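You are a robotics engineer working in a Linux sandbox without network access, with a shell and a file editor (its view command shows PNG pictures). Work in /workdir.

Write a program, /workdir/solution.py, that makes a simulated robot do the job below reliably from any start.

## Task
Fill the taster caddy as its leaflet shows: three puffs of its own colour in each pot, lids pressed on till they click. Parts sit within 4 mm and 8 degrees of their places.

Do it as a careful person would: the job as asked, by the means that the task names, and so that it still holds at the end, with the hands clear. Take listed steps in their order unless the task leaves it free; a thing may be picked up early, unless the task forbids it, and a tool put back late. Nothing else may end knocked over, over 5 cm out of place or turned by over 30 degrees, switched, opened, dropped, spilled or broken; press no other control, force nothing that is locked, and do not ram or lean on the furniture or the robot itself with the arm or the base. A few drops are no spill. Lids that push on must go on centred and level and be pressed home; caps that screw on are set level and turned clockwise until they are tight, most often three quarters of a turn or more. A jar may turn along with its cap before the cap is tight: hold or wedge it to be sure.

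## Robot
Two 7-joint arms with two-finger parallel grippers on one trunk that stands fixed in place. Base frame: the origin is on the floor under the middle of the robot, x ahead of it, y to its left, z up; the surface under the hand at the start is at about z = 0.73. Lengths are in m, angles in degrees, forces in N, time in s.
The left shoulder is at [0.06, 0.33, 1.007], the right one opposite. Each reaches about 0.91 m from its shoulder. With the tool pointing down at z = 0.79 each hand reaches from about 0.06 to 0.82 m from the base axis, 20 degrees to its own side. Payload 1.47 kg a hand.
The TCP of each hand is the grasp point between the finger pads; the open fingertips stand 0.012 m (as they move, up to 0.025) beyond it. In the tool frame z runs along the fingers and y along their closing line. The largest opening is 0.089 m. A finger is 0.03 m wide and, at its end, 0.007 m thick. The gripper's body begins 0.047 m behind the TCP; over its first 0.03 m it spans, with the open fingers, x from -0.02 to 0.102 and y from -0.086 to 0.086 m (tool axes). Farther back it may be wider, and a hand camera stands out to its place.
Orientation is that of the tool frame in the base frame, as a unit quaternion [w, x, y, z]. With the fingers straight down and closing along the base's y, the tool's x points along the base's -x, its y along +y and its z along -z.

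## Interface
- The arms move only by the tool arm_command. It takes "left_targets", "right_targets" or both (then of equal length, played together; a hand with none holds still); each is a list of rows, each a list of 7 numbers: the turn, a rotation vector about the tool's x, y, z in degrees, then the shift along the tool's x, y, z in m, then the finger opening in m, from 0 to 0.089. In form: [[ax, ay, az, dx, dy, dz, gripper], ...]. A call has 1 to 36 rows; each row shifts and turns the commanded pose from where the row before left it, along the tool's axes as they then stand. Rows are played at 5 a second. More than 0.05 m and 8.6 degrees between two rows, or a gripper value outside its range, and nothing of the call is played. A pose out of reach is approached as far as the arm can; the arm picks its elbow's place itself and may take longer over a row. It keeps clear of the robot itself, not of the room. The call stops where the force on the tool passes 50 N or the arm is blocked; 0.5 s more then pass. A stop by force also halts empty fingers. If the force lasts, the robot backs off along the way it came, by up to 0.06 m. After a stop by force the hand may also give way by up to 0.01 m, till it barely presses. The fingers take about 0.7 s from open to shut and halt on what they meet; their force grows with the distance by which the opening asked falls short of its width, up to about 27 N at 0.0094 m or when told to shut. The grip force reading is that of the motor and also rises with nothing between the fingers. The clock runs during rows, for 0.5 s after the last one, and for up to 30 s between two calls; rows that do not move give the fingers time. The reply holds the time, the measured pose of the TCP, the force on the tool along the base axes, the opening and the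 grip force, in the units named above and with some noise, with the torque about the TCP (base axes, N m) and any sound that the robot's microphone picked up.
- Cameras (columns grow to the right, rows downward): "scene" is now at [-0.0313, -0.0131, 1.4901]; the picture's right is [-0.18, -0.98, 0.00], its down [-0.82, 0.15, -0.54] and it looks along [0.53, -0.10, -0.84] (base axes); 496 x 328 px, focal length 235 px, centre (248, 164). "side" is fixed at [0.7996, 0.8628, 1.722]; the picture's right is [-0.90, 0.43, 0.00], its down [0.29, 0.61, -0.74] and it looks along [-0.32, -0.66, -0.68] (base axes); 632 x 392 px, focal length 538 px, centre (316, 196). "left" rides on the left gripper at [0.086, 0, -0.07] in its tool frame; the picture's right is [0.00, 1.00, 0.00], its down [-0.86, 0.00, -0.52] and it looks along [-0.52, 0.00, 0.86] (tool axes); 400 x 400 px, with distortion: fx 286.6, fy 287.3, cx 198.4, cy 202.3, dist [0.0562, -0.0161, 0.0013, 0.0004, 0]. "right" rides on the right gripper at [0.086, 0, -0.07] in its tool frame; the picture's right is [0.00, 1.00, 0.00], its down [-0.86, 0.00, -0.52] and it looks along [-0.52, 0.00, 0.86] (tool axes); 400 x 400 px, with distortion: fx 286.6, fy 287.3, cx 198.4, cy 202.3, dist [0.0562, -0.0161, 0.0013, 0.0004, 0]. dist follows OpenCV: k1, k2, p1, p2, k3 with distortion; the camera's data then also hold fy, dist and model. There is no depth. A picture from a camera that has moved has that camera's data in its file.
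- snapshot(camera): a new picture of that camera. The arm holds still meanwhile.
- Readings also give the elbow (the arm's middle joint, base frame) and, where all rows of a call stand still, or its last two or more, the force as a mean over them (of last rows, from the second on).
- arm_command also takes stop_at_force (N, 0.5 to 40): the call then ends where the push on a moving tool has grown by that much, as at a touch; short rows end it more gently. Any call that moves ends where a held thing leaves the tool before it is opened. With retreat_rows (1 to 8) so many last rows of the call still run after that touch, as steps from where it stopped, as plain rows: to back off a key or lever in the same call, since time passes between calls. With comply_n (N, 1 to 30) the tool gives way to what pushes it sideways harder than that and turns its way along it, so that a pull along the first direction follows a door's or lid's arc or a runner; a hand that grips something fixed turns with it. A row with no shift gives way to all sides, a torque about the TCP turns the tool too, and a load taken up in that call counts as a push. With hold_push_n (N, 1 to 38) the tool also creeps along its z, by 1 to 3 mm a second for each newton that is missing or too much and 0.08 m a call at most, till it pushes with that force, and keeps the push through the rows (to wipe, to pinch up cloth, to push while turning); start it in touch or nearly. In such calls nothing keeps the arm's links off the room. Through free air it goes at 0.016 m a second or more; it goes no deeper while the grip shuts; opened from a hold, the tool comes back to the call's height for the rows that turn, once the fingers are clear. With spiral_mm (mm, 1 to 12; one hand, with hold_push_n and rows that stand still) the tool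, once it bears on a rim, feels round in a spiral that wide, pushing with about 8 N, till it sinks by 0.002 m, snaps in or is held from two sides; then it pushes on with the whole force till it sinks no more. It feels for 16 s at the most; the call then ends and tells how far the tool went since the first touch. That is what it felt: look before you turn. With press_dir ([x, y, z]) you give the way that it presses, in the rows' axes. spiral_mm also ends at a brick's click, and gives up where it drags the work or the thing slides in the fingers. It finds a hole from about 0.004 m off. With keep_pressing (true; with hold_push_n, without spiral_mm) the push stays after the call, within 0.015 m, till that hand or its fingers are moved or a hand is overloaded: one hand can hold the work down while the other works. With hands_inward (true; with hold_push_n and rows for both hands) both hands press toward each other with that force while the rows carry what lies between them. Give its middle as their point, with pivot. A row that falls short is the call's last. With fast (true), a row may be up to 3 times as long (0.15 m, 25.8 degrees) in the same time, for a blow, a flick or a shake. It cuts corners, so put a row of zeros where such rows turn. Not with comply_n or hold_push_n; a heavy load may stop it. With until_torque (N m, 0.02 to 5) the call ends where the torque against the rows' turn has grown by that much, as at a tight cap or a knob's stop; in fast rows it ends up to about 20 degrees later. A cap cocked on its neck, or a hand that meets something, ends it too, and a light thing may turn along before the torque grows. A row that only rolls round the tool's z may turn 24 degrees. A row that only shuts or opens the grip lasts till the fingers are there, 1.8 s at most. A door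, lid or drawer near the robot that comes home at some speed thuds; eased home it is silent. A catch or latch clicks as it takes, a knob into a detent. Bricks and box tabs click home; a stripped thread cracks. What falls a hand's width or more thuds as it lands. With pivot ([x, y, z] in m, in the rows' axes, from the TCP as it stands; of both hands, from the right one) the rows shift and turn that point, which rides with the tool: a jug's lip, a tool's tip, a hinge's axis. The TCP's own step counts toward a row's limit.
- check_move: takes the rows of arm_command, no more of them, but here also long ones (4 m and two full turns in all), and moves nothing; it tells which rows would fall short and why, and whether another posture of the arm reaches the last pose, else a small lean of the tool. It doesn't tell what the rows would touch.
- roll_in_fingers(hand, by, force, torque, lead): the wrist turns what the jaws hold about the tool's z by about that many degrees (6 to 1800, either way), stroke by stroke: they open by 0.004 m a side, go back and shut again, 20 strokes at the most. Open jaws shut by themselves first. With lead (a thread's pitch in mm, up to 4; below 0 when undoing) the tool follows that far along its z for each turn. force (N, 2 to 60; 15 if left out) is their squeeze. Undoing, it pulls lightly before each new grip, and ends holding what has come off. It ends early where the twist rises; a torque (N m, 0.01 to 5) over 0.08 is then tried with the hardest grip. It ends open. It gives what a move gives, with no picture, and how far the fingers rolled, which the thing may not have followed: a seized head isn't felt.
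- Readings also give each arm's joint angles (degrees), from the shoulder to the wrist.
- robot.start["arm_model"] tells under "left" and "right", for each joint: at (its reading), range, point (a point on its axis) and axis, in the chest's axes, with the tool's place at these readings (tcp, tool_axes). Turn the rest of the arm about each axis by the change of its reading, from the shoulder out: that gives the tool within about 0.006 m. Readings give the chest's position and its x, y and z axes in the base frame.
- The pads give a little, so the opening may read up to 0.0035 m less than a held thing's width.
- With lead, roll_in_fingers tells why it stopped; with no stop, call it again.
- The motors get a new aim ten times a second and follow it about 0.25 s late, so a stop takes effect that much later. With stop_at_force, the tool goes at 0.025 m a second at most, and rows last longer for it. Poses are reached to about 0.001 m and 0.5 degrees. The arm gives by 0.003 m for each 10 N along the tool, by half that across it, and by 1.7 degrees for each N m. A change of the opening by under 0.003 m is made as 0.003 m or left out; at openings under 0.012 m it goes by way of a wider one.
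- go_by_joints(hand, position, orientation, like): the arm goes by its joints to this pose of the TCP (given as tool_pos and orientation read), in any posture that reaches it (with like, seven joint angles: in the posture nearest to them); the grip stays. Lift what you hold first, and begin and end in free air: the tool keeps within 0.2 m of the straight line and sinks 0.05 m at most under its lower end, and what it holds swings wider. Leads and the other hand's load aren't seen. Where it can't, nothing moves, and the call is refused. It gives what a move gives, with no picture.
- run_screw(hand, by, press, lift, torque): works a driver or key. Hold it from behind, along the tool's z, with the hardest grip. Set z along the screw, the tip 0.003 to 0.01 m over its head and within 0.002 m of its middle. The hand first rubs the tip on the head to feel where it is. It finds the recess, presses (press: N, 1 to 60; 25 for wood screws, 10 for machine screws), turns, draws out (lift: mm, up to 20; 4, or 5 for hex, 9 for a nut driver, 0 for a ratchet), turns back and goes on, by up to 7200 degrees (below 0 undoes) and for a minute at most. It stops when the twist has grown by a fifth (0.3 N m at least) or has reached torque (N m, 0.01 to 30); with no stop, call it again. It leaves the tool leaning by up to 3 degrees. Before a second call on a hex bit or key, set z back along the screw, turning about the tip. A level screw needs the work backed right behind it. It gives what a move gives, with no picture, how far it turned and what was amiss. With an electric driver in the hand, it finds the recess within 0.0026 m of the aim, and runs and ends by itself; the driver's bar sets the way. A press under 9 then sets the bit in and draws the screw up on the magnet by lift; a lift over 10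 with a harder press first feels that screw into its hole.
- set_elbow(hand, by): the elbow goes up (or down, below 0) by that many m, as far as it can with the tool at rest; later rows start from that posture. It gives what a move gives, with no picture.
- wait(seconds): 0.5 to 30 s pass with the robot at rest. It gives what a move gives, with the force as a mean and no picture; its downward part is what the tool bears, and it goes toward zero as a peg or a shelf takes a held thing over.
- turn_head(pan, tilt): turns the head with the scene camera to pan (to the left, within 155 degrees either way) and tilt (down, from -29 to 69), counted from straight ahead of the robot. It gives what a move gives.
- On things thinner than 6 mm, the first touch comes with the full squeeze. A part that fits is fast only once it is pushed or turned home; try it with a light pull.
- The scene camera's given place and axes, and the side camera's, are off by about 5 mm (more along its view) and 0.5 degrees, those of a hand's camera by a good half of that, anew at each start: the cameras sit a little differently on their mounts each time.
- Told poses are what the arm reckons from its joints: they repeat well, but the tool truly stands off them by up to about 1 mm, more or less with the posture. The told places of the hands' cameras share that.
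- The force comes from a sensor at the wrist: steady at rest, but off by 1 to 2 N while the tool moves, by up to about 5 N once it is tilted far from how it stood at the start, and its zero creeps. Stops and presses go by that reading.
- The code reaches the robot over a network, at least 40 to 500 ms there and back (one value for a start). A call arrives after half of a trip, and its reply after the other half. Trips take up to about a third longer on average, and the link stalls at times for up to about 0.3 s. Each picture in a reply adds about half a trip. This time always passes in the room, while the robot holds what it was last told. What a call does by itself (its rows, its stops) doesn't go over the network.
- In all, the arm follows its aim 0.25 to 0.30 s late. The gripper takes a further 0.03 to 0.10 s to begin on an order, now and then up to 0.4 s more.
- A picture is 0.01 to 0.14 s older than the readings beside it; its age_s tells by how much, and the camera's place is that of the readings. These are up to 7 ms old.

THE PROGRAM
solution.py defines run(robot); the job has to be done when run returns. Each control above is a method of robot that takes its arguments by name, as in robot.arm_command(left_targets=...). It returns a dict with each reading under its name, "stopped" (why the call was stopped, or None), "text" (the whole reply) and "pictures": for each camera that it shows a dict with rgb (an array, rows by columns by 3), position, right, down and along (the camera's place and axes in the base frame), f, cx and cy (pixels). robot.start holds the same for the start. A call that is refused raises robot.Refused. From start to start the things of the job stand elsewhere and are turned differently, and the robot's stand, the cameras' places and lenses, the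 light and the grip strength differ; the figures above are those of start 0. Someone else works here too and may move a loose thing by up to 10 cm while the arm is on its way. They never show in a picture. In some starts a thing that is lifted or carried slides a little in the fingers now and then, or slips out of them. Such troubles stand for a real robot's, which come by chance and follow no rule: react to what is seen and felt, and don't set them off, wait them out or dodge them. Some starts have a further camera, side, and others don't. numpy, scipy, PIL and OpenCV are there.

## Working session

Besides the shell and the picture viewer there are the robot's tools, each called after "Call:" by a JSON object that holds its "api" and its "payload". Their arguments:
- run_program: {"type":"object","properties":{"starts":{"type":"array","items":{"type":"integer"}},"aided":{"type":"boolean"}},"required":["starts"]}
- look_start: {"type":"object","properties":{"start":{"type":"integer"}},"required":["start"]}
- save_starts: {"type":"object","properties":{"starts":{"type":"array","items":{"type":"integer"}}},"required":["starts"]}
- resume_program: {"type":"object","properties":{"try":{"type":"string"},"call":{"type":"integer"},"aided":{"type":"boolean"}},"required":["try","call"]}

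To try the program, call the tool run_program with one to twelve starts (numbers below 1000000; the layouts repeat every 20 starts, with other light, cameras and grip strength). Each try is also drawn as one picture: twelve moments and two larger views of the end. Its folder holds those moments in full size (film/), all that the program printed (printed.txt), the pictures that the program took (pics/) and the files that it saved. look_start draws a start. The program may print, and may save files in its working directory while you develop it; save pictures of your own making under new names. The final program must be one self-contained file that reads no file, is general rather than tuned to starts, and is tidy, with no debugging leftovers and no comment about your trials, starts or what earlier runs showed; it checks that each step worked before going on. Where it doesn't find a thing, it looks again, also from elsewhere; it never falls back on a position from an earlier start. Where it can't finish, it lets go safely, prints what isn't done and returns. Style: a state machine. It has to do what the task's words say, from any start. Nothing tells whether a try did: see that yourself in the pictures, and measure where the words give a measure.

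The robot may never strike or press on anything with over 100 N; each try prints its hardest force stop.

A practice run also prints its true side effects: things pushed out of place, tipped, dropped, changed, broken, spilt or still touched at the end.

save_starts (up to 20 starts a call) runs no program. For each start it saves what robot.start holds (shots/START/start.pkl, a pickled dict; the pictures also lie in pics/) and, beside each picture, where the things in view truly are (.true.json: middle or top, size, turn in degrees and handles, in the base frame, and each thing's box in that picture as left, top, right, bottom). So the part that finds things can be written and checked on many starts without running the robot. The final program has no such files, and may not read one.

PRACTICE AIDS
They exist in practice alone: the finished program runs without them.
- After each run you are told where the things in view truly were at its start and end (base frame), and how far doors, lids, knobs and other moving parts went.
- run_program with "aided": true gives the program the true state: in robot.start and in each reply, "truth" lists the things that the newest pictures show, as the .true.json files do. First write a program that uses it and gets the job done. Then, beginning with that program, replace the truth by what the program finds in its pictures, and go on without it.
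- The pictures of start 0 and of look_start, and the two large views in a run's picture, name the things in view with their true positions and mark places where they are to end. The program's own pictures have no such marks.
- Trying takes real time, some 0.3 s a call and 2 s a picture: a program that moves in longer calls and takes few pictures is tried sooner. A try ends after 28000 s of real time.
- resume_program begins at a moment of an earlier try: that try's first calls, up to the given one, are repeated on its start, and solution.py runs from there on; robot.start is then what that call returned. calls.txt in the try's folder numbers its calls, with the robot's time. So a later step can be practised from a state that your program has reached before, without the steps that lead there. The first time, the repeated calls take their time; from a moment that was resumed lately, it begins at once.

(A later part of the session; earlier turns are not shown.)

```bash
cd /workdir; cat src/2_vision.py
```

```text
# ---------------------------------------------------------------- seeing colours

HUES = {'yellow': (34, 64, 0.30), 'red': (-15, 22, 0.30), 'green': (66, 170, 0.17),
        'purple': (215, 280, 0.16), 'pink': (-48, -18, 0.22), 'wood': (21, 38, 0.30)}
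PUFF_HUES = {'red': (-15, 25), 'yellow': (25, 58), 'green': (58, 120)}
TINTS = {'yellow': (0.5, 0.5, -1), 'red': (1, -0.5, -0.5), 'green': (-0.5, 1, -0.5),
         'purple': (-0.5, -0.5, 1), 'wood': (1, 0, -1), 'pink': (1, -1, 0), 'puff': (0.1, 0.2, -1),
         'pale': (0.5, 0.5, 0), 'grey': (1 / 3, 1 / 3, 1 / 3)}


def white_point(view):
    """The camera's colour cast, from the brighter of the pale pixels."""
    top = view.raw.max(-1)
    pale = (top - view.raw.min(-1) < 0.3 * top) & (top < 250)
    if pale.sum() < 500:
        return np.ones(3)
    pixels = view.raw[pale & (top >= np.median(top[pale]))]
    return np.median(pixels / pixels.mean(-1, keepdims=True), 0)


def colour_mask(view, colour):
    """For each pixel, from 0 to 1, how surely it has this colour."""
    if colour == 'puff' and colour not in view.masks:
        view.masks[colour] = np.clip(tint(view, 'yellow') / (tint(view, 'grey') + 6) / 0.14 - 1, 0, 1)
    elif colour not in view.masks:
        hue, saturation, value = cv2.split(cv2.cvtColor(cv2.GaussianBlur(view.rgb, (0, 0), 0.9), cv2.COLOR_RGB2HSV))
        low, high, least = HUES[colour]
        inside = (high - low) / 2 - np.abs(wrap(hue - (low + high) / 2))
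        strength = saturation * value / (value + 8)
        view.masks[colour] = (np.clip(inside / 4 + 0.5, 0, 1) * np.clip(2 * strength / least - 1.5, 0, 1)).astype('f4')
    return view.masks[colour]


def tint(view, colour):
    """A mix of the channels that is zero on anything grey and keeps its edges in place under blur."""
    if ('tint', colour) not in view.masks:
        view.masks['tint', colour] = cv2.GaussianBlur(view.rgb @ np.float32(TINTS[colour]), (0, 0), 0.7)
    return view.masks['tint', colour]


def sample(image, pixels):
    flat = np.asarray(pixels, np.float32).reshape(-1, 2)
    padded = np.vstack([flat, np.zeros((-len(flat) % 256 + 256, 2), np.float32)]).reshape(-1, 256, 2)
    values = cv2.remap(image, padded, None, cv2.INTER_LINEAR, borderValue=0)
    return values.ravel()[:len(flat)].reshape(np.shape(pixels)[:-1])


# ---------------------------------------------------------------- shapes

WELLS = {'yellow': 0.076, 'red': 0.0, 'green': -0.076}
CADDY_FLOOR = 0.7423
POT = lathe((0.0255, 0.018), (0.022, -0.018))
LID = lathe((0.0274, 0.0053), (0.0284, 0.0038), (0.0282, -0.0055))
PUFF = lathe((0.0059, 0.008), (0.0071, 0.005), (0.0074, 0.0), (0.0071, -0.005), (0.0059, -0.008))
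BAND = ((0.0248, 0.0085, 1), (0.0236, -0.0037, -1))
DOT = circle(0.014, 0.0)
CADDY_SIZE = (-0.050, 0.0742, 0.125)
CADDY_WALL = ((0.0, 0.015), (0.0007, -0.0045))
SIGN = grid((-0.0015, 0.0015), np.linspace(-0.035, 0.035, 7), (-0.035, 0.035))
BOWL = lathe((0.1175, 0.0375), (0.1175, 0.0355), (0.090, 0.0))
LEAFLET_HALF, LEAFLET_LEAN = 0.215, np.radians(30)


def silhouette(body):
    """The outline of a convex body: its points, their tangents and their outward directions."""
    def outline(pose, view):
        pixels = view.project(to_world(pose, body)).astype(np.float32)
        order = cv2.convexHull(pixels, returnPoints=False).ravel()
        order = np.r_[order, order[0]]
        length = np.r_[0, np.cumsum(np.linalg.norm(np.diff(pixels[order], axis=0), axis=1) + 1e-6)]
        marks = np.linspace(0, length[-1], int(np.clip(length[-1] / 2, 16, 90)), endpoint=False)
        piece = np.searchsorted(length, marks, 'right') - 1
        along = body[order[piece + 1]] - body[order[piece]]
        points = body[order[piece]] + along * ((marks - length[piece]) / np.diff(length)[piece])[:, None]
        return points, along, points - body.mean(0)
    return outline


def crown(pose, view):
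    """The outline of a lid on its pot, without the lower edge, which runs into the pot's label."""
    points, along, outward = silhouette(LID)(pose, view)
    kept = points[:, 2] > -0.005
    return points[kept], along[kept], outward[kept]


def band_edges(pose, view):
    """The upper and lower edge of a pot's label, where the camera sees it from outside."""
    eye, ring = to_local(pose, view.at), circle(1.0, 0.0, 90)
    ring = ring[(ring - 0.1 * UP) @ eye - 0.024 > 0.16 * np.linalg.norm(eye)]
    points = np.vstack([ring * radius + height * UP for radius, height, _ in BAND])
    return points, np.cross(points, UP), np.repeat([way * UP for _, _, way in BAND], len(ring), 0)


def caddy_edges(pose, view):
    """The caddy's outline: on each side the rim, or the foot where the camera sees the wall from outside."""
    eye, sides = to_local(pose, view.at), []
    for out, rim, span in ((toward(0), CADDY_SIZE[1], (-0.115, 0.115)), (toward(180), -CADDY_SIZE[0], (-0.115, 0.115)),
                           (toward(90), CADDY_SIZE[2], (-0.064, 0.04)), (toward(270), CADDY_SIZE[2], (-0.04, 0.064))):
        edges = [(rim - inset, height) for inset, height in CADDY_WALL]
        reach, height = max(edges, key=lambda edge: (edge[0] - eye @ out) / (eye[2] - edge[1]))
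        along = np.cross(UP, out)
        sides += [(out * reach + along * s + UP * height, along, out - UP * (eye @ out - reach) / eye[2])
                  for s in np.arange(*span, 0.005)]
    return tuple(np.array(column) for column in zip(*sides))


def sign_border(pose, view):
    """The red frame on the face of the sign that the camera sees."""
    face = np.copysign(0.0015, to_local(pose, view.at)[0])
    across, upward = np.linspace(-0.028, 0.028, 20), np.linspace(-0.012, 0.028, 15)
    points = np.vstack([grid([face], across, [0.0318, -0.0155]), grid([face], [0.0318, -0.0318], upward)])
    along = np.repeat([[0, 1, 0], [0, 0, 1]], [40, 30], 0)
    return points, along, points


class Feature:
    """An outline with a colour on its inner side."""

    def __init__(self, outline, colour, mix=None):
        self.outline, self.colour, self.mix = outline, colour, mix or colour

    def strength(self, view, pixels):
        """For profiles across the outline, in half pixels: how much each spot looks like it."""
        level, mask = sample(tint(view, self.mix), pixels), sample(colour_mask(view, self.colour), pixels)
        purity = level / (sample(tint(view, 'grey'), pixels) + 10)
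        fall = level[:, 4:-8] - level[:, 8:-4]
        inner = np.maximum(mask[:, 3:-9], mask[:, 1:-11])
        return fall * inner * (purity[:, 12:] < 0.55 * purity[:, 1:-11])

    def match(self, pose, view, reach):
        """Looks for the outline up to `reach` pixels off. Gives points, normals, places found and the count in view."""
        points, along, outward = self.outline(pose, view)
        if not len(points):
            return points, np.zeros((0, 2)), np.zeros((0, 2)), 0
        pixels, ahead, beside = (view.project(to_world(pose, points + 1e-4 * d / np.linalg.norm(d, axis=1)[:, None] * on))
                                 for d, on in ((along, 0), (along, 1), (outward, 1)))
        normals = (ahead - pixels)[:, ::-1] * [1, -1]
        normals *= np.sign(((beside - pixels) * normals).sum(1))[:, None] / (np.linalg.norm(normals, axis=1)[:, None] + 1e-9)
        offsets = np.arange(-int(2 * reach) - 6, int(2 * reach) + 7) / 2
        profiles = pixels[:, None] + offsets[:, None] * normals[:, None]
        free = sample(view.free, profiles)
        free = (free[:, 2:-10] > 0.99) & (free[:, 10:-2] > 0.99)
        strength, offsets = self.strength(view, profiles) * free, offsets[6:-6]
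        best = np.argmax(strength * (1 - 0.5 * (offsets / reach) ** 2), 1)
        peak = strength[np.arange(len(best)), best]
        weights = np.clip(strength - 0.5 * peak[:, None], 0, None) * (np.abs(offsets - offsets[best][:, None]) <= 2)
        shift = (weights * offsets).sum(1) / (weights.sum(1) + 1e-9)
        seen = free[:, len(offsets) // 2]
        found = seen & (peak > max(2.5, 0.12 * np.percentile(peak, 85)))
        return points[found], normals[found], (pixels + shift[:, None] * normals)[found], seen.sum()


class Blot(Feature):
    """The outline of a puff, which is darker in blue than any ground it may lie on."""

    def strength(self, view, pixels):
        level, mask = sample(tint(view, self.mix), pixels), sample(colour_mask(view, self.colour), pixels)
        return (level[:, 4:-8] - level[:, 8:-4]) * np.maximum(mask[:, 2:-10], mask[:, :-12]) * (1 - mask[:, 12:])


class Lip(Feature):
    """A pale edge with a colour on its outer side."""

    def strength(self, view, pixels):
        level, mask = sample(tint(view, 'pale'), pixels), sample(colour_mask(view, self.colour), pixels)
        return (level[:, 4:-8] - level[:, 8:-4]) * (0.2 + np.minimum(mask[:, 10:-2], mask[:, 12:]))


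class Line(Feature):
    """A thin coloured line on a pale ground."""

    def strength(self, view, pixels):
        level = sample(tint(view, self.mix), pixels)
        return level[:, 6:-6] - np.maximum(level[:, :-12], level[:, 12:])


class Fit:
    """Fits a pose to the outlines in some views; with `remount`, the camera's place on the hand too.

    `spread` tells how far each number of the pose may lie from the guess. Afterwards `support` holds,
    for each view, the share of the visible outline that was found, and `count` how many points that is.
    """

    def __init__(self, features, views, guess, spread, reach=0.008, remount=False):
        self.features, self.views, self.remount = features, views, remount
        self.guess = np.r_[guess, np.zeros(6 * remount)]
        self.spread = np.r_[spread, [0.003, 0.003, 0.005] * remount, [0.4] * 3 * remount]
        self.state = self.guess.copy()
        for shrink in (1, 1, 0.6, 0.4, 0.25, 0, 0):
            reaches = [max(2.5, shrink * reach * view.scale(self.state)) for view in views]
            self.matches = [(index, feature.match(self.state[:6], view, reaches[index]))
                            for index, view in enumerate(views) for feature in features]
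            for _ in range(3):
                self.improve(np.mean(reaches) / 4)
        self.pose, self.mount = self.state[:6], self.state[6:]
        self.count, visible = np.zeros(len(views)), np.zeros(len(views))
        for (index, match), miss in zip(self.matches, self.misses(self.state)):
            self.count[index] += (np.abs(miss) < 1.2).sum()
            visible[index] += match[3]
        self.support = self.count / np.maximum(visible, 8)

    def misses(self, state):
        if self.remount:
            for view in self.views:
                view.remount(state[6:])
        axes = frame(state)
        return [((self.views[index].project(points @ axes.T + state[:3]) - found) * normals).sum(1)
                for index, (points, normals, found, _) in self.matches]

    def improve(self, tolerance):
        miss = np.concatenate(self.misses(self.state))
        nudges = np.diag(self.spread * 1e-3)
        slopes = np.array([np.concatenate(self.misses(self.state + nudge)) - miss for nudge in nudges]).T * 1e3
        weight = 1 / (1 + (miss / tolerance) ** 2) ** 2
        normal = slopes.T @ (slopes * weight[:, None]) + np.eye(len(self.state))
        pull = slopes.T @ (miss * weight) + (self.state - self.guess) / self.spread
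        self.state = self.state - np.linalg.solve(normal, pull) * self.spread


DOTS = [Feature(silhouette(DOT + [0, y, 0]), colour) for colour, y in WELLS.items()]
CADDY = [Feature(caddy_edges, 'purple')]
RIM = [Feature(silhouette(BOWL), 'pink')]
MOUTH = [Lip(silhouette(circle(0.0255, 0.018)), 'purple')]
FLAT = np.array([0.02, 0.02, 0.0003, 0.05, 0.05, 0.05])
TURNED = np.array([0.02, 0.02, 0.0003, 0.05, 0.05, 10.0])


# ---------------------------------------------------------------- finding things

def patches(view, colour, z):
    """The patches of a colour at the level z, largest first: area, middle, yaw across them and length."""
    mask = cv2.morphologyEx(np.uint8(colour_mask(view, colour) * view.free > 0.5), cv2.MORPH_CLOSE, np.ones((3, 3)))
    found = []
    for contour in cv2.findContours(mask, cv2.RETR_EXTERNAL, cv2.CHAIN_APPROX_NONE)[0]:
        if len(contour) > 15:
            points = np.float32(view.ground(contour, z)[:, :2] * 1000)
            middle, (first, second), angle = cv2.minAreaRect(points)
            found.append((cv2.contourArea(points) / 1e6, np.r_[np.array(middle) / 1000, z],
                          (angle + 90 * (first < second)) % 180 - 90, max(first, second) / 1000))
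    return sorted(found, key=lambda patch: -patch[0])


def share(view, colour, pixels, hidden=0):
    """For each row of pixels, the share that has this colour; pixels out of sight count as `hidden`."""
    free = sample(view.free, pixels)
    return (sample(colour_mask(view, colour), pixels) * free + hidden * (1 - free)).mean(1)


def disc_score(view, colour, centres, radius, half):
    """How well a round body of this colour, and nothing larger, explains the picture at each centre."""
    ring = circle(radius, 0.0, 16)
    near = (view.at - centres) @ ring.T / radius > radius
    rim = ring + np.where(near, -half, half)[..., None] * UP
    inner, outer = (view.project(centres[:, None] + size * rim) for size in (0.72, 1.2 + 0.003 / radius))
    return share(view, colour, inner) - share(view, colour, outer, hidden=1)


def band_score(view, colour, centres, tilt):
    """How well a pot's label explains the picture at each centre."""
    axes = frame(make_pose(np.zeros(3), 0, tilt))
    facing = np.arctan2(*((view.at - centres) @ axes)[:, 1::-1].T)[:, None] + np.radians(np.arange(-56, 57, 14))
    arc = np.stack([np.cos(facing), np.sin(facing), 0 * facing], -1) * 0.0243
    above, *inside, below = (view.project(centres[:, None] + (arc + height * UP) @ axes.T)
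                             for height in (0.015, 0.0065, 0.0025, -0.0015, -0.011))
    return share(view, colour, np.hstack(inside)) - np.maximum(*(share(view, colour, zone, hidden=1) for zone in (above, below)))


def guesses(view, kind, colour, allowed, most, lift=0.0, lying=False):
    """Rough poses at which the view may show a thing of this kind and colour, best first."""
    if kind.name == 'sign':
        found = [make_pose(middle + 0.029 * UP, yaw) for area, middle, yaw, length in patches(view, 'wood', BOARD + 0.006)
                 if 0.0005 < area < 0.003 and 0.07 < length < 0.11 and gap(middle, view.at) < 0.4]
        return [pose for pose in found if allowed(pose[None, :3])[0]][:most]
    colour = 'puff' if kind.name == 'puff' else colour
    rows, columns = np.nonzero((colour_mask(view, colour) * view.free)[::2, ::2] > 0.5)
    if len(rows) < 6:
        return []
    level = BOARD + kind.half + 0.004 * (kind.name == 'puff') + lift
    seeds = view.ground(2 * np.c_[columns, rows], level + kind.radius * lying)
    if kind.name == 'pot' and not lying:
        away = (seeds - view.at) * [1, 1, 0]
        seeds += 0.026 * away / np.linalg.norm(away, axis=1)[:, None]
    pitch = kind.radius / 9 + 0.0005
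    cells = np.unique(np.round(seeds[:, :2] / pitch), axis=0) * pitch
    centres = np.c_[cells, np.full(len(cells), level)]
    ranges = np.linalg.norm(view.at - centres, axis=1)
    centres = centres[allowed(centres) & (ranges < 0.46) & (view.at[2] - level > 0.42 * ranges)]
    if not len(centres):
        return []
    if kind.name == 'pot':
        tilts = [(0, 0), (16, 0), (-16, 0), (0, 16), (0, -16)]
        tilts = [85 * toward(way)[:2] for way in range(0, 360, 15)] if lying else tilts
        scores = np.array([band_score(view, colour, centres, tilt) - 0.05 * any(tilt) for tilt in tilts])
    else:
        tilts, scores = [(0, 0)], disc_score(view, colour, centres, kind.radius, kind.half)[None]
    found = []
    while len(found) < most and scores.max() > 0.35:
        tilt, cell = np.unravel_index(scores.argmax(), scores.shape)
        found.append(make_pose(centres[cell], 0, tilts[tilt]))
        scores[:, np.linalg.norm(centres - centres[cell], axis=1) < 1.8 * kind.radius] = 0
    return found


def right_way_round(views, pot):
    """The pot's pose, or the one turned end for end about its label: that whose clear body shows better."""
    def contrast(pose, view):
        points, _, outward = silhouette(POT)(pose, view)
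        pixels = [view.project(to_world(pose, points + step * outward)) for step in (-0.04, 0.04)]
        inner, outer = (sample(tint(view, 'grey'), side) for side in pixels)
        return np.mean(np.minimum(np.abs(inner - outer) / (inner + outer + 10), 0.06) * sample(view.free, pixels[0]))

    def worth(pose):
        mouth_rise = np.clip(90 - slope(pose), -8, 8) if abs(90 - slope(pose)) < 30 else 0
        return np.mean([contrast(pose, view) for view in views]) + 0.0004 * mouth_rise

    return max(pot, compose(pot, make_pose((BAND[0][1] + BAND[1][1]) * UP, 0, (180, 0))), key=worth)


def spot_leaflet(view, caddy):
    """Where the white leaflet leans behind the caddy, as seen from the caddy; None if its edges don't show."""
    def border(inset):
        half, foot = LEAFLET_HALF - inset, max(inset, -0.008)
        sheet = np.linspace([(0.02, half), (0.02, -half), (foot, -0.2)], [(0.16, half), (0.16, -half), (foot, 0.2)], 20, axis=1)
        return sheet @ [[np.sin(LEAFLET_LEAN), 0, np.cos(LEAFLET_LEAN)], [0, 1, 0]]

    def contrast(pose):
        inner, *outer = (sample(tint(view, 'grey'), view.project(to_world(pose, edge))) for edge in borders)
        return np.median(1 - np.max(outer, 0) / (inner + 1), axis=1).min()

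    borders, view = [border(inset) for inset in (0.006, -0.008, -0.02, -0.035)], view.seen_from(caddy)
    best = max((make_pose([x, y, TABLE - CADDY_FLOOR], yaw) for x in np.arange(0.15, 0.23, 0.005)
                for y in np.arange(-0.15, 0.15, 0.005) for yaw in range(-6, 7, 2)), key=contrast)
    return best if contrast(best) > 0.22 else None


def puff_colour(view, pose):
    """The colour of a puff, from the pixels of it that the ground has tinged least."""
    pixels = view.project(pose[:3] + np.vstack([PUFF * 0.8, PUFF * 0.6]))
    rgb = np.stack([sample(view.rgb[..., channel], pixels) for channel in range(3)], -1)
    purest = np.argsort(-(rgb @ TINTS['yellow']) / (rgb.mean(1) + 25))[:len(rgb) // 3]
    hue = wrap(cv2.cvtColor(rgb[purest].mean(0)[None, None], cv2.COLOR_RGB2HSV)[0, 0, 0])
    return next((colour for colour, (low, high) in PUFF_HUES.items() if low <= hue < high), None)


def puffs_in(view, pot, colour):
    """The places of the puffs in a pot that is seen from above: the fewest that cover what is coloured on its floor."""
    cells = grid(*[np.arange(-0.02, 0.0201, 0.0005)] * 2, [-0.005])
    cells = to_world(pot, cells[np.hypot(cells[:, 0], cells[:, 1]) < 0.0185])
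    red, green, blue = (sample(view.rgb[..., channel], view.project(cells)) for channel in range(3))
    spots = np.float32(cells[np.maximum(red, green) > (1.3 if colour == 'green' else 1.9) * blue + 4])
    for count in range(1, 5) if len(spots) > 120 else ():
        _, owners, middles = cv2.kmeans(spots, count, None, (cv2.TERM_CRITERIA_MAX_ITER, 30, 0), 8, cv2.KMEANS_PP_CENTERS)
        if np.mean(np.linalg.norm(spots - middles[owners.ravel()], axis=1) > 0.0098) < 0.04:
            return [make_pose(middle) for middle in middles]
    return []


@dataclass(frozen=True, eq=False)
class Kind:
    """A kind of part: its shape, how it is gripped and how freely its pose is fitted."""
    name: str
    body: np.ndarray
    radius: float
    half: float
    width: float  # between the pads, when held
    ask: float  # the opening that grips it
    clear: float  # the opening that clears it
    depth: float  # of the fingertips under its top
    entry: float  # how far it goes into its seat
    spread: tuple = (0.02, 0.02, 0.004, 10, 10, 0.05)
    rests: tuple = ((0.0, False),)  # how it may come to rest: how much higher than usual, and whether on its side


POTS = Kind('pot', POT, 0.0255, 0.018, width=0.049, ask=0.0455, clear=0.061, depth=0.014, entry=0.010,
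            rests=((0.0, False), (0.006, True), (0.014, False), (0.018, True)))
LIDS = Kind('lid', LID, 0.0285, 0.0053, width=0.0567, ask=0.053, clear=0.068, depth=0.009, entry=0.007,
            rests=((0.0, False), (-0.008, False), (0.034, False), (0.016, False)))
PUFFS = Kind('puff', PUFF, 0.0075, 0.008, width=0.0145, ask=0.0125, clear=0.024, depth=0.011, entry=0.005,
             spread=(0.02, 0.02, 0.001, 0.5, 0.5, 0.05))
SIGNS = Kind('sign', SIGN, 0.040, 0.035, width=0.003, ask=0.0, clear=0.016, depth=0.018, entry=0.016,
             spread=(0.02, 0.02, 0.002, 3, 3, 15))


class Part:
    """A pot, lid, puff or the sign, with its pose where that is known."""

    def __init__(self, kind, colour):
        self.kind, self.colour, self.pose = kind, colour, None
        self.placed = self.fallen = False
        self.features = [{'pot': Feature(band_edges, colour),
                          'lid': Feature(silhouette(LID), colour),
                          'puff': Blot(silhouette(PUFF), 'puff'),
                          'sign': Line(sign_border, colour)}[kind.name]]

    def __str__(self):
        return 'the sign' if self.kind is SIGNS else f'{"a" if self.kind is PUFFS else "the"} {self.colour} {self.kind.name}'

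    def points(self):
        return to_world(self.pose, self.kind.body)

    def toppled(self):
        return slope(self.pose) > 50

    def fit(self, views, guess, spread=None, reach=0.008):
        """The part's pose in these views, or None unless the last of them shows it there."""
        features = [Feature(crown, self.colour)] if self.kind is LIDS and guess[2] > BOARD + 0.03 else self.features
        fit = Fit(features, views, guess, self.kind.spread if spread is None else spread, min(reach, 0.6 * self.kind.radius))
        if self.kind is PUFFS:
            good = fit.support[-1] >= 0.5 and fit.count[-1] >= 9 and self.colour == puff_colour(views[-1], fit.pose)
        else:
            good = fit.support[-1] >= 0.6 and fit.count[-1] >= 24
        return fit.pose if good else None

    def spot(self, view, allowed, anyhow=False):
        """A pose, in the allowed region, at which one view shows such a part, or None; `anyhow` it may have fallen."""
        for rest in self.kind.rests[:None if anyhow else 1]:
            for guess in guesses(view, self.kind, self.colour, allowed, 14 if self.kind is PUFFS else 3, *rest):
                pose = guess if self.kind is SIGNS else self.fit([view], guess)
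                if pose is not None and slope(pose - guess) < 30 and allowed(pose[None, :3])[0]:
                    return pose
        return None
```

```bash
cd /workdir; cat src/3_plan.py; cat dev/hook.py; cat dev/exp3.py; cat build.sh; cat dev/sum.sh
```

```text
# ---------------------------------------------------------------- the bench

BOARD_SIZE = ((-0.1835, 0.146), (-0.429, 0.42))
WORKSPACE = ((-0.245, 0.19), (-0.53, 0.48))
NEIGHBOUR = ((0.03, 1), (-1, -0.49), 0.85)
SLOT = 0.056
PUFF_CIRCLE = 0.0103


def tube(at, inner, outer, top):
    """An upright tube on the bench, as a function that gives the distances of points from it."""
    def distance(points):
        radius = np.hypot(points[:, 0] - at[0], points[:, 1] - at[1])
        return np.maximum(np.maximum(inner - radius, radius - outer), points[:, 2] - top)
    return distance


def block(pose, xs, ys, top):
    """An upright block on the bench, in the same form."""
    axes = frame(make_pose(pose[:3], pose[5]))

    def distance(points):
        x, y, _ = ((points - pose[:3]) @ axes).T
        return np.max([xs[0] - x, x - xs[1], ys[0] - y, y - ys[1], points[:, 2] - top], 0)
    return distance


def ramp(pose, half):
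    """All that lies under and behind the leaning leaflet, in the same form."""
    def distance(points):
        x, y, z = to_local(pose, points).T
        return np.maximum(z * np.sin(LEAFLET_LEAN) - x * np.cos(LEAFLET_LEAN), np.abs(y) - half) - 0.012
    return distance


def solid_of(part):
    points, at = part.points(), part.pose
    if part.kind is SIGNS:
        x, y, _ = to_local(make_pose(at[:3], at[5]), points).T
        return block(at, (x.min() - 0.002, x.max() + 0.002), (y.min(), y.max()), points[:, 2].max())
    return tube(at, -1, np.hypot(*(points - at[:3])[:, :2].T).max(), points[:, 2].max())


def clearance(points, solids):
    return min(solid(points).min() for solid in solids)


def grips(part):
    """The ways to hold a part, the plainest first, as poses of the hand in the part's frame.

    A toppled pot is taken with the hand leaning toward its mouth, so that the wrist can turn it up.
    """
    kind = part.kind
    if part.toppled():
        middle, depth = -0.004, 0.008
        pitches = [way * (slope(part.pose) - lean) for lean in (27, 18, 9, 0) for way in (1, -1)]
    else:
        middle, depth, pitches = kind.half, kind.depth, (0, 6, -6, 12, -12, 18, -18, 24, -24)
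    for pitch, yaw in itertools.product(pitches, (-90, 90) if kind is SIGNS else (0,)):
        pose = leaning(middle * UP, yaw, pitch)
        yield shifted(pose, frame(pose)[:, 2] * (finger_reach(kind.width) - depth))


def fingertips(pose, width):
    return to_world(pose, [[x, y * (width / 2 + thick), -finger_reach(width)]
                           for x in (-0.015, 0, 0.015) for y in (-1, 1) for thick in (0, 0.011)])


def hand_for(pose, hold):
    """The hand pose that brings a part to a pose, given how it sits in the hand."""
    return compose(pose, relative(hold, np.zeros(6)))


class Bench:
    """What is known of the things on the bench, and the moves that they leave room for."""

    def __init__(self):
        self.board = self.caddy = self.bowl = self.holder = self.leaflet = None
        self.pots = {colour: Part(POTS, colour) for colour in COLOURS}
        self.puffs = [Part(PUFFS, colour) for colour in COLOURS for _ in range(3)]
        self.lids = [Part(LIDS, colour) for colour in COLOURS]
        self.sign = Part(SIGNS, 'red')
        self.strays, self.workspace = [], np.array(WORKSPACE)
        self.parts = [*self.pots.values(), *self.puffs, *self.lids, self.sign]

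    def known(self, without=None):
        return [part for part in self.parts if part.pose is not None and part is not without]

    def filling(self, colour):
        return [puff for puff in self.puffs if puff.placed and puff.colour == colour]

    def move_caddy(self, pose):
        for part in self.known():
            if part.placed:
                part.pose = compose(pose, relative(self.caddy, part.pose))
        self.caddy = pose

    def widen(self, pose):
        """Lets the workspace take in all places to which a thing may have been moved from this pose."""
        at = to_local(self.board, pose[:3])[:2]
        self.workspace = np.c_[np.minimum(self.workspace[:, 0], at - 0.13), np.maximum(self.workspace[:, 1], at + 0.13)]

    def within(self, points):
        return (block(self.board, *self.workspace, np.inf)(points) < 0) & (self.behind()(points) > 0)

    def behind(self):
        """The room that the leaflet takes, with a wide margin where it wasn't seen."""
        if self.leaflet is None:
            return ramp(compose(self.board, make_pose([0.18, 0, TABLE - CADDY_FLOOR])), LEAFLET_HALF + 0.09)
        return ramp(compose(self.board, self.leaflet), LEAFLET_HALF)

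    def next_door(self, part):
        """The neighbouring work place, except round a part that has come to lie there."""
        place = block(self.board, *NEIGHBOUR)
        if part is None or place(part.pose[None, :3])[0] > 0.03:
            return place
        return lambda points: np.maximum(place(points), -tube(part.pose, -1, 0.09, np.inf)(points))

    def floor(self, points):
        """The height of what the bench offers to stand on under each point."""
        height = np.where(block(self.board, *BOARD_SIZE, np.inf)(points) < 0.003, BOARD, TABLE)
        raised = block(self.caddy, CADDY_SIZE[:2], (-CADDY_SIZE[2], CADDY_SIZE[2]), np.inf)(points) < 0
        if self.bowl is not None:
            raised |= tube(self.bowl, -1, 0.095, np.inf)(points) < 0
        return np.where(raised, CADDY_FLOOR, height)

    def solids(self, without=None):
        (near, far, half), wall = CADDY_SIZE, CADDY_FLOOR + 0.015
        found = [self.behind(), self.next_door(without),
                 block(self.caddy, (near, near + 0.003), (-half, half), wall),
                 block(self.caddy, (far - 0.003, far), (-half, half), wall),
                 block(self.caddy, (near, far), (half - 0.003, half), wall),
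                 block(self.caddy, (near, far), (-half, 0.003 - half), wall),
                 block(self.caddy, (SLOT - 0.006, SLOT + 0.006), (-0.04, 0.04), wall + 0.001)]
        found += [tube(to_world(self.caddy, [0, y, 0]), 0.025, 0.028, CADDY_FLOOR + 0.01) for y in WELLS.values()]
        if self.bowl is not None:
            found += [tube(self.bowl, inner, 0.118, top) for inner, top in ((0.087, 0.752), (0.094, 0.764), (0.102, 0.777))]
        if self.holder is not None:
            found.append(block(self.holder, (-0.015, 0.015), (-0.047, 0.047), BOARD + 0.013))
        found += [tube(pose, -1, 0.009, pose[2] + PUFFS.half) for pose in self.strays]
        return found + [solid_of(part) for part in self.known(without)]

    def seat(self, part):
        """Where a part is to end."""
        if part.kind is PUFFS:
            return make_pose(self.room_in_pot(part.colour))
        if part.kind is LIDS:
            return make_pose(self.pots[part.colour].pose[:3] + 0.017 * UP, self.caddy[5])
        offset = [0, WELLS[part.colour], 0.0177] if part.kind is POTS else [SLOT, 0, 0.0347]
        return make_pose(to_world(self.caddy, offset), self.caddy[5])

    def room_in_pot(self, colour):
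        """The place for the next puff that leaves most room for all three; the leaflet's triangle where it is free."""
        pot, inside = self.pots[colour].pose[:3], [puff.pose for puff in self.filling(colour)]
        places = [pot + PUFF_CIRCLE * toward(self.caddy[5] + way + turn) - 0.006 * UP
                  for turn in range(0, 120, 20) for way in (180, 60, -60)]
        return max(itertools.combinations(places, 3 - len(inside)), key=lambda new: min(
            [0.016] + [gap(*pair) for pair in (*itertools.combinations(new, 2), *itertools.product(new, inside))]))[0]

    def is_seated(self, part):
        seat = self.seat(part)
        off, lean = {LIDS: (0.002, 5), POTS: (0.0033, 5), SIGNS: (0.0045, 9)}[part.kind]
        return (gap(part.pose, seat) < off and abs(part.pose[2] - seat[2]) < 0.003 and slope(part.pose) < lean
                and (part.kind is not SIGNS or abs(wrap(2 * (part.pose[5] - seat[5]))) < 12))

    def best_stance(self, hand, poses, opening, solids, plenty=0.012):
        """Of these hand poses the one that leaves most room and is easiest to reach, and that room."""
        points, best = hand_points(opening), (-np.inf, -np.inf, None)
        for pose in map(hand.wound, poses):
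            if hand.reaches(pose) and hand.reaches(shifted(pose, 0.03 * UP)):
                room = min(clearance(to_world(pose, points), solids), plenty)
                turn = abs(pose[5] - bearing(pose[:3] - hand.shoulder))
                worth = room - 1e-5 * abs(turn - 70) - 1e-4 * slope(pose) - 0.05 * max(hand.stretch(pose) - 0.96, 0)
                best = max(best, (worth, room, pose), key=lambda option: option[0])
        return best[1:]

    def stance_to_place(self, hand, part, hold):
        """The hand pose in which to let the part go, and its room. The fingers stay over the rim of a pot."""
        seat = self.seat(part)
        poses = [hand_for(with_yaw(seat, seat[5] + yaw), hold) for yaw in ((0,) if part.kind is SIGNS else range(0, 360, 10))]
        if part.kind is PUFFS:
            level = self.pots[part.colour].pose[2] + POTS.half + 0.0012
            poses = [shifted(pose, (level - fingertips(pose, PUFFS.width)[:, 2].min()) * UP) for pose in poses]
        return self.best_stance(hand, poses, part.kind.clear, self.solids(part), 0.008)

    def stance_to_right(self, hand, part, hold):
        """The hand pose that holds a toppled pot on the bare board, turned so far up that it falls the rest of the way."""
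        solids = self.solids(part)
        spots = to_world(self.board, grid(np.arange(-0.13, 0.1, 0.02), np.arange(-0.37, 0.38, 0.02), [BOARD - CADDY_FLOOR]))
        room = np.min([solid(spots) for solid in solids], 0) - (self.floor(spots) > BOARD)
        spot = spots[np.argmax(np.minimum(room, 0.08) - 0.2 * np.linalg.norm(spots - part.pose[:3], axis=1))]
        poses = []
        for yaw, lean in itertools.product(range(0, 360, 15), range(-57, 34, 6)):
            pose = leaning(np.zeros(3), yaw, lean)
            pot = compose(pose, hold)
            if slope(pot) < 28 or (slope(hold) > 110 and slope(pot) < 105):
                poses.append(shifted(pose, spot - [*pot[:2], to_world(pot, POT)[:, 2].min()]))
        return self.best_stance(hand, poses, part.kind.clear, solids)

    def off_floor(self, pose, kind):
        """The grasp pose, drawn back as far as the fingertips need to miss the floor; None if too little is left."""
        tips = fingertips(pose, kind.width)
        back = max(0.0, (self.floor(tips) + 0.0015 - tips[:, 2]).max())
        return shifted(pose, back * frame(pose)[:, 2]) if back < 0.4 * kind.depth else None

    def plan_grasp(self, hands, part):
        """A hand and its pose that take the part with room to spare and can bring it to its place."""
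        solids, best = self.solids(part), (0.0, None, None)
        yaws = (part.pose[5],) if part.kind is SIGNS else np.arange(0, 360, 10) + part.toppled() * bearing(frame(part.pose)[:, 2])
        onward = self.stance_to_right if part.toppled() else self.stance_to_place
        for grip, hand in itertools.product(grips(part), hands):
            poses = (self.off_floor(compose(with_yaw(part.pose, yaw), grip), part.kind) for yaw in yaws)
            room, pose = self.best_stance(hand, (p for p in poses if p is not None and slope(p) < 36), part.kind.clear, solids)
            if room > best[0] and onward(hand, part, relative(grip, np.zeros(6)))[0] > -0.001:
                best = (room, hand, pose)
            if best[0] > 0.003:
                break
        return best[1:]

    def outlooks(self, hand, part):
        """Hand poses with a free sight of the part, the nearest first."""
        solids, points, found = self.solids(part), hand_points(hand.width), []
        slant, distance = (35, 0.175) if part.kind is PUFFS else (48, 0.2)
        for yaw in part.pose[5] + np.arange(0, 360, 15) if part.kind is SIGNS else range(0, 360, 15):
            pose = hand.wound(viewpoint(part.pose, yaw, slant, distance))
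            facing = part.kind is not SIGNS or abs(toward(yaw) @ frame(part.pose)[:, 0]) > 0.75
            if facing and hand.reaches(pose) and clearance(to_world(pose, points), solids) > 0.012:
                sight = np.linspace(part.pose[:3] + part.kind.half * UP, to_world(pose, CAMERA), 40)[6:]
                found.append((abs(pose[5] - hand.pose[5]) + 400 * (clearance(sight, solids) < 0.008), pose))
        return [pose for _, pose in sorted(found, key=lambda option: option[0])]

    def route(self, hand, goal, load=None):
        """Up, across and down to the goal, as low as the things on the way allow."""
        points = hand_points(hand.width)
        if load is not None:
            points = np.vstack([points, to_local(hand.pose, load.points())])
        lowest = TRAVEL if load is None else BOARD + 0.028 - points[:, 2].min()
        solids = self.solids(load)
        for level in np.arange(lowest, 1.03, 0.008):
            ends = [hand.drawn_in(at_height(pose, max(pose[2], level))) for pose in (hand.pose, goal)]
            count = 2 + int(gap(*ends) / 0.01 + abs(ends[1][5] - ends[0][5]) / 6)
            if clearance(np.vstack([to_world(pose, points) for pose in np.linspace(*ends, count)]), solids) > 0.008:
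                break
        return [*ends, goal]


# ---- development hook
import pickle as _pickle, builtins as _b, traceback as _tb, time as _time
np.set_printoptions(suppress=True, linewidth=200)
_NAMES = {('pot', 'yellow'): 'cheese pot', ('pot', 'red'): 'chilli pot', ('pot', 'green'): 'seaweed pot',
          ('puff', 'yellow'): 'cheese puff', ('puff', 'red'): 'chilli puff', ('puff', 'green'): 'seaweed puff',
          ('lid', 'yellow'): 'yellow pot lid', ('lid', 'red'): 'red pot lid', ('lid', 'green'): 'green pot lid', ('sign', 'red'): 'taster sign'}
class _Spy:
    def __init__(s, robot):
        s._r = robot; s.start = robot.start; s.Refused = robot.Refused; s.calls = 0; s.job = None; s.state = ''; s.truth = []; s.clock = 0
        s.log = open('log.txt', 'w', buffering=1); s.shots = open('shots.pkl', 'wb'); s.n = 0; s.seen = {}; s.jlog = open('joints.txt', 'w', buffering=1)
    def say(s, *a): s.log.write(f'[{s.calls} {s.clock:.0f}s] ' + ' '.join(map(str, a)) + '\n')
    def __getattr__(s, name):
        f = getattr(s._r, name)
        def call(**k):
            s.calls += 1
            r = f(**k); s.clock = r.get('clock', s.clock)
            if name in ('arm_command', 'set_elbow') and s.job:
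                h = s.job.hand; s.jlog.write(f"{s.calls} {name[0]} {h.side} {r[h.side + '_tool_pos']} {r[h.side + '_joint angles']} {r[h.side + '_gripper_width']} {r[h.side + '_finger_force']} {r[h.side + '_wrist_force']}\n")
            if r.get('heard'): s.say('   heard', r['heard'])
            if r.get('stopped') and 'as much as was asked' not in r['stopped']: s.say('   stopped', r['stopped'][:70], 'w', s.job.hand.width)
            if name == 'check_move' and 'fall short' in r['text']: s.say('   check', r['text'][:260].replace('\n', ' '))
            if name == 'snapshot':
                t = r.get('truth') or []; t = t['things'] if isinstance(t, dict) else t
                s.truth = t; j = s.job; h = j.hand; s.n += 1
                for a in t:
                    if 'puff' not in a['name']:
                        o = s.seen.get(a['name'])
                        if o and np.linalg.norm(np.subtract(o, a['centre'])) > 0.004 and not (j.part and _NAMES[j.part.kind.name, j.part.colour] == a['name'] and (j.hold is not None or s.state in ('LOCATE', 'CHECK') and s.after_insert)):
                            s.say('   MOVED', a['name'], o, '->', a['centre'], 'tilt', a['tilt'])
                        s.seen[a['name']] = a['centre']
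                _pickle.dump(dict(n=s.n, call=s.calls, cam=k['camera'], pictures=r['pictures'], truth=t, pose=h.pose, width=h.width, side=h.side, mount=h.mount, white=h.white, state=s.state,
                                  part=j.part and j.bench.parts.index(j.part), hold=j.hold, poses=[(p.pose, p.placed) for p in j.bench.parts], caddy=j.bench.caddy, bowl=j.bench.bowl), s.shots); s.shots.flush()
            return r
        return call
    after_insert = False
    def error(s, part):
        if part is None or part.pose is None: return ''
        c = [a for a in s.truth if a['name'] == _NAMES[part.kind.name, part.colour]]
        if not c: return f'at {part.pose.round(3)}'
        a = min(c, key=lambda a: np.linalg.norm(part.pose[:3] - a['centre']))
        return f"at {part.pose[:3].round(4)} err {((part.pose[:3] - a['centre']) * 1e3).round(1)} tilt {slope(part.pose):.0f}/{a['tilt']}"
def run(robot):
    spy = _Spy(robot); job = spy.job = Job(spy)
    def say(*a):
        spy.say('!!', *a)
    globals()['print'] = say; globals()['LOG'] = spy.say
    def wrap_state(name):
        f = getattr(job, name)
        def g():
            spy.state = name.upper(); r = f()
            if name == 'insert': spy.after_insert = True
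            if name in ('choose', 'grasp'): spy.after_insert = False
            extra = ''
            if name in ('locate', 'carry', 'check', 'search'): extra = spy.error(job.part)
            if name == 'carry' and job.part.kind in (LIDS, PUFFS): extra += ' | pot ' + spy.error(job.bench.pots[job.part.colour])
            if name in ('grasp', 'carry') and job.hold is not None: extra += f' {job.hand.side} hand {job.hand.pose[3:].round()} w {job.hand.width} hold {(job.hold[:3] * 1e3).round(1)} {job.hold[3:].round(1)}'
            if name == 'check' and job.part.kind is PUFFS:
                pot = [a for a in spy.truth if a['name'] == _NAMES['pot', job.part.colour]]
                if pot: extra = 'IN ' + ' '.join(f"{((np.subtract(a['centre'], pot[0]['centre'])) * 1e3).round().astype(int)}t{a['tilt']}" for a in spy.truth if 'puff' in a['name'] and gap(a['centre'], pot[0]['centre']) < 0.03)
            if name == "survey": extra = ' '.join(str(p) for p in job.bench.parts if p.pose is None) + f' bowl {((job.bench.bowl - job.bench.caddy)[:2] * 1e3).round()} pics {spy.n}'
            if name != 'choose': spy.say(name, job.part or '', '->', r.name, f'#{spy.n}', extra)
            return r
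        setattr(job, name, g)
    for st in State:
        if hasattr(job, st.name.lower()): wrap_state(st.name.lower())
    feel = Hand.feel
    def feel2(h, pose, **k):
        r = feel(h, pose, **k); spy.say('   feel', ((h.pose - pose)[:3] * 1e3).round(1), 'f', h.force); return r
    Hand.feel = feel2
    try: job.run()
    except Exception:
        spy.say(_tb.format_exc()); _b.print('CRASH', _tb.format_exc()[-300:])
    spy.say('end', spy.n, 'pictures'); _b.print(sum(p.placed for p in job.bench.parts), 'of 16')

# ---- experiment: drops
_run = run
def run(robot):
    rng = np.random.default_rng(int(abs(robot.start['right_tool_pos'][0]) * 1e4))
    carry, choose, done = Job.carry, Job.choose, {}
    def choose2(job):
        if SKIP(job) and not done.get('skip'):
            done['skip'] = 1
            for p in SKIP(job): p.placed, p.pose = True, None
        return choose(job)
    def carry2(job):
        part, hand, b = job.part, job.hand, job.bench
        if done.get(id(part)) or not DROP(part): return carry(job)
        done[id(part)] = 1
        stance = job.plan_stance(); above = shifted(stance, (part.kind.entry + 0.014) * UP)
        path = job.route(above); f = rng.uniform(0.15, 0.85) if part.kind is not PUFFS else rng.uniform(0.0, 0.5)
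        mid = path[0] + f * (path[1] - path[0])
        if part.kind is POTS and part.colour != 'red':
            job.follow([path[0], mid]); lean = leaning(mid[:3] + 0.012 * UP, mid[5], -rng.uniform(45, 55))
            if hand.can_follow([lean]): job.follow([lean])
            hand.set_grip(part.kind.clear)
        else:
            rows = hand.rows([path[0], mid], 0.03); n = len(rows)
            rows = hand.rows([path[0], mid, mid + 0.15 * (path[1] - path[0])], 0.03) + hand.rest(3)
            for r in rows[n - 1:]: r[6] = part.kind.width + 0.004
            hand.play(rows); hand.grip = part.kind.width + 0.004
        LOG('DROPPED', part); job.mind_hold(); LOG('still held'); return carry(job)
    Job.carry, Job.choose = carry2, choose2
    _run(robot)
SKIP = lambda job: job.bench.puffs + [job.bench.sign] * 0
DROP = lambda part: part.kind in (POTS, LIDS)
#!/bin/sh
cd /workdir
if [ "$1" = final ]; then cat src/*.py > solution.py; else cat src/*.py dev/hook.py > solution.py; fi
python3 -c "import ast;ast.parse(open('solution.py').read())" && wc -l solution.py
#!/bin/sh
# summary of runs: dev/sum.sh 018
for d in /workdir/runs/$1_*; do echo "== $(basename $d) $(tail -1 $d/log.txt | cut -c1-60)"; grep -E '!!|MOVED|stopped|   check|Traceback|Error|heard' $d/log.txt | grep -v 'heard snap' | grep -v '^.[0-9][0-9] .*check' | grep -v 'caddy is filled' | cut -c1-${2:-170} | head -${3:-14}; done
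```

```bash
cd /workdir; sed -n '/DROPPED/,$p' runs/024_start37/log.txt | cut -c1-200 | head -24; echo; grep -n -A22 'DROPPED the red pot' runs/024_start26/log.txt | cut -c1-200; cat dev/data.py; cat dev/show.py
```

```text
[78 130s] DROPPED the yellow pot
[78 130s] !! CARRY, the yellow pot: it slipped out of the fingers
[80 133s] recover the yellow pot -> LOCATE #19 
[83 137s]    MOVED cheese pot [0.648, -0.147, 0.756] -> [0.551, 0.004, 0.767] tilt 21
[86 141s] locate the yellow pot -> GRASP #21 at [0.5507 0.0041 0.767 ] err [-0.3  0.1  0. ] tilt 21/21
[90 146s] !! GRASP, the yellow pot: it is no longer there
[92 149s] recover the yellow pot -> LOCATE #22 
[101 162s] locate the yellow pot -> GRASP #25 at [0.5504 0.0038 0.7669] err [-0.6 -0.2 -0.1] tilt 22/21
[105 169s] !! GRASP, the yellow pot: it is no longer there
[107 172s] recover the yellow pot -> LOCATE #26 
[116 185s] locate the yellow pot -> GRASP #29 at [0.5507 0.004  0.7668] err [-0.3  0.  -0.2] tilt 22/21
[120 192s] !! GRASP, the yellow pot: it is no longer there
[122 195s] recover the yellow pot -> LOCATE #30 
[128 202s] locate the yellow pot -> GRASP #32 at [0.5501 0.0034 0.7671] err [-0.9 -0.6  0.1] tilt 23/21
[132 207s] !! GRASP, the yellow pot: it is no longer there
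[134 210s] recover the yellow pot -> LOCATE #33 
[143 224s] locate the yellow pot -> GRASP #36 at [0.5503 0.0037 0.7666] err [-0.7 -0.3 -0.4] tilt 22/21
[147 230s] !! GRASP, the yellow pot: it is no longer there
[149 233s] recover the yellow pot -> LOCATE #37 
[155 241s] locate the yellow pot -> GRASP #39 at [0.5498 0.0032 0.7667] err [-1.2 -0.8 -0.3] tilt 24/21
[159 246s] !! GRASP, the yellow pot: it is no longer there
[161 249s] recover the yellow pot -> LOCATE #40 
[167 256s] locate the yellow pot -> GRASP #42 at [0.55   0.0033 0.7666] err [-1.  -0.7 -0.4] tilt 23/21
[171 261s] !! GRASP, the yellow pot: it is no longer there

23:[139 200s] DROPPED the red pot
24-[139 200s] !! CARRY, the red pot: it slipped out of the fingers
25-[141 203s] recover the red pot -> CHECK #28 
26-[141 203s] check the red pot -> LOCATE #28 at [0.4258 0.1204 0.7601] err [-123.2  148.4    4.1] tilt 0/0
27-[144 205s]    MOVED chilli pot [0.549, -0.028, 0.756] -> [0.461, 0.089, 0.77] tilt 35
28-[147 209s] locate the red pot -> SEARCH #30 at [0.4258 0.1204 0.7601] err [-35.2  31.4  -9.9] tilt 0/35
29-[177 246s]    check left hand would fall short: row 2, 3 (row 2: the arm would meet the robot's body; short by 0.087 m and 14.0 degrees; no clear posture reaches the last pose from here; it does wi
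30-[189 260s] search the red pot -> LOCATE #43 at [0.4547 0.0981 0.7586] err [ -6.3   9.1 -11.4] tilt 37/35
31-[195 266s] locate the red pot -> GRASP #45 at [0.4611 0.0895 0.7701] err [0.1 0.5 0.1] tilt 35/35
32-[199 271s] !! GRASP, the red pot: it is no longer there
33-[201 274s] recover the red pot -> LOCATE #46 
34-[210 284s] locate the red pot -> GRASP #49 at [0.4613 0.0893 0.7705] err [0.3 0.3 0.5] tilt 35/35
35-[214 291s] !! GRASP, the red pot: it is no longer there
36-[216 294s] recover the red pot -> LOCATE #50 
37-[225 303s] locate the red pot -> GRASP #53 at [0.4613 0.0898 0.7702] err [0.3 0.8 0.2] tilt 36/35
38-[229 311s] !! GRASP, the red pot: it is no longer there
39-[231 313s] recover the red pot -> LOCATE #54 
40-[240 323s] locate the red pot -> GRASP #57 at [0.4614 0.0895 0.7702] err [0.4 0.5 0.2] tilt 35/35
41-[244 330s] !! GRASP, the red pot: it is no longer there
42-[246 333s] recover the red pot -> LOCATE #58 
43-[255 343s] locate the red pot -> GRASP #61 at [0.4612 0.0892 0.7706] err [0.2 0.2 0.6] tilt 35/35
44-[259 350s] !! GRASP, the red pot: it is no longer there
45-[261 353s] recover the red pot -> LOCATE #62 
import sys, glob, pickle, numpy as np, cv2, os
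src = ''.join(open(f).read() for f in sorted(glob.glob('/workdir/src/*.py')))
exec(compile(src, 'src', 'exec'))
np.set_printoptions(suppress=True, linewidth=170)
def white_of(rgb):
    top = rgb.max(-1); pale = (top - rgb.min(-1) < 0.3 * top) & (top < 250)
    pale &= top > np.percentile(top[pale], 50)
    w = np.median(rgb[pale] / rgb[pale].mean(-1, keepdims=True), 0)
    return w
def load(f, mount=np.zeros(6), white=np.ones(3)):
    r = pickle.load(open(f, 'rb')); cam = list(r['pictures'])[0]
    v = View(r['pictures'][cam], mount, white)
    if cam != 'scene':
        v = v.without([to_world(r['pose'], piece) for side in (1, -1) for piece in finger_parts(r['width'], side)])
    v.r, v.name = r, f
    return v
def truth(run):
    T = {}
    for f in sorted(glob.glob(run + '/*.pkl')):
        for t in pickle.load(open(f, 'rb')).get('truth') or []:
            T[t['name'] if 'puff' not in t['name'] else (t['name'], round(t['centre'][0], 2), round(t['centre'][1], 2))] = t
    return T
RUNS = sorted(glob.glob('/workdir/runs/009_*'), key=lambda s: int(s.split('start')[-1]))
def tile(ims, cols, out):
    h = max(i.shape[0] for i in ims); w = max(i.shape[1] for i in ims)
    ims = [cv2.copyMakeBorder(i, 0, h - i.shape[0], 0, w - i.shape[1], 0) for i in ims]
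    while len(ims) % cols: ims.append(np.zeros_like(ims[0]))
    cv2.imwrite(out, np.vstack([np.hstack(ims[i:i + cols]) for i in range(0, len(ims), cols)])[..., ::-1])
def draw(v, feats, pose, centre, half=45, zoom=4, gain=None, fit=None):
    c = v.project(np.array(centre[:3])); x0, y0 = (c - half).round().astype(int)
    M = np.float32([[zoom, 0, (-x0 + .5) * zoom - .5], [0, zoom, (-y0 + .5) * zoom - .5]])
    im = cv2.warpAffine(v.rgb * (0.55 + 0.45 * v.free[..., None]), M, (2 * half * zoom,) * 2, flags=cv2.INTER_CUBIC)
    im = np.clip(im * (gain or 220 / max(np.percentile(im, 98), 40)), 0, 255).astype(np.uint8)
    for f in feats:
        pts = f.outline(pose, v)[0]
        if not len(pts): continue
        for q in v.project(to_world(pose, pts)) @ M[:, :2].T + M[:, 2]: cv2.circle(im, tuple(int(round(a)) for a in q), 1, (0, 255, 255), -1)
        for q in f.match(pose, v, 2.5)[2] @ M[:, :2].T + M[:, 2]: cv2.circle(im, tuple(int(round(a)) for a in q), 1, (255, 0, 255), -1)
    return im[::-1, ::-1].copy()
def label(im, text):
    cv2.putText(im, text, (3, 12), 0, 0.42, (0, 0, 0), 3); cv2.putText(im, text, (3, 12), 0, 0.42, (255, 255, 0), 1); return im
def calib(run):
    p = run + '/cal.npz'
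    return dict(np.load(p))
def loadc(f):
    C = calib(os.path.dirname(f)); v = load(f); s = v.r['side']
    v.remount(C[s]); v.balance(C[s + 'w']); return v
def shots(run):
    out = []
    with open(f'/workdir/runs/{run}/shots.pkl', 'rb') as f:
        while True:
            try: out.append(pickle.load(f))
            except EOFError: return out
def view_of(r):
    v = View(r['pictures'][r['cam']], r['mount'], r['white']) if r['cam'] != 'scene' else View(r['pictures']['scene'])
    if r['cam'] != 'scene': v = v.without([to_world(r['pose'], piece) for side in (1, -1) for piece in finger_parts(r['width'], side)])
    v.r = r; return v
def show(run, ns, cols=4, out='/tmp/v/m.png', scale=1):
    S = {r['n']: r for r in shots(run)}
    tile([label(cv2.resize(S[n]['pictures'][S[n]['cam']]['rgb'][::-1, ::-1], None, fx=scale, fy=scale, interpolation=cv2.INTER_AREA if scale < 1 else cv2.INTER_CUBIC).copy(), f"{n} {S[n]['state']}") for n in ns], cols, out)
class FakeRobot:
    start={'chest position':[0,0,1.007]}
    for s in ('left','right'): start.update({s+'_orientation':[0,0,1,0],s+'_tool_pos':[.4,.3 if s=='left' else -.3,1],s+'_joint angles':[0,0,0,0,0,0,-150],s+'_wrist_force':[0,0,0],s+'_gripper_width':.02,s+'_finger_force':0})
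def job_at(r):
    j=Job(FakeRobot); b=j.bench; b.board=b.caddy=r['caddy']; b.bowl=r['bowl']
    for p,(pose,placed) in zip(b.parts,r['poses']): p.pose,p.placed=pose,placed
    b.holder=b.sign.pose if not b.sign.placed else None
    j.part=b.parts[r['part']] if r['part'] is not None else None
    j.hand=j.hands[r['side']=='left']; j.hand.pose=r['pose']; j.hand.width=r['width']; j.hold=r['hold']
    return j
def shot(run,n): return [r for r in shots(run) if r['n']==n][0]
import sys
exec(open('/workdir/dev/data.py').read())
show(sys.argv[1], [int(a) for a in sys.argv[2].split(',')], int(sys.argv[3]) if len(sys.argv) > 3 else 4, scale=float(sys.argv[4]) if len(sys.argv) > 4 else 1)
```

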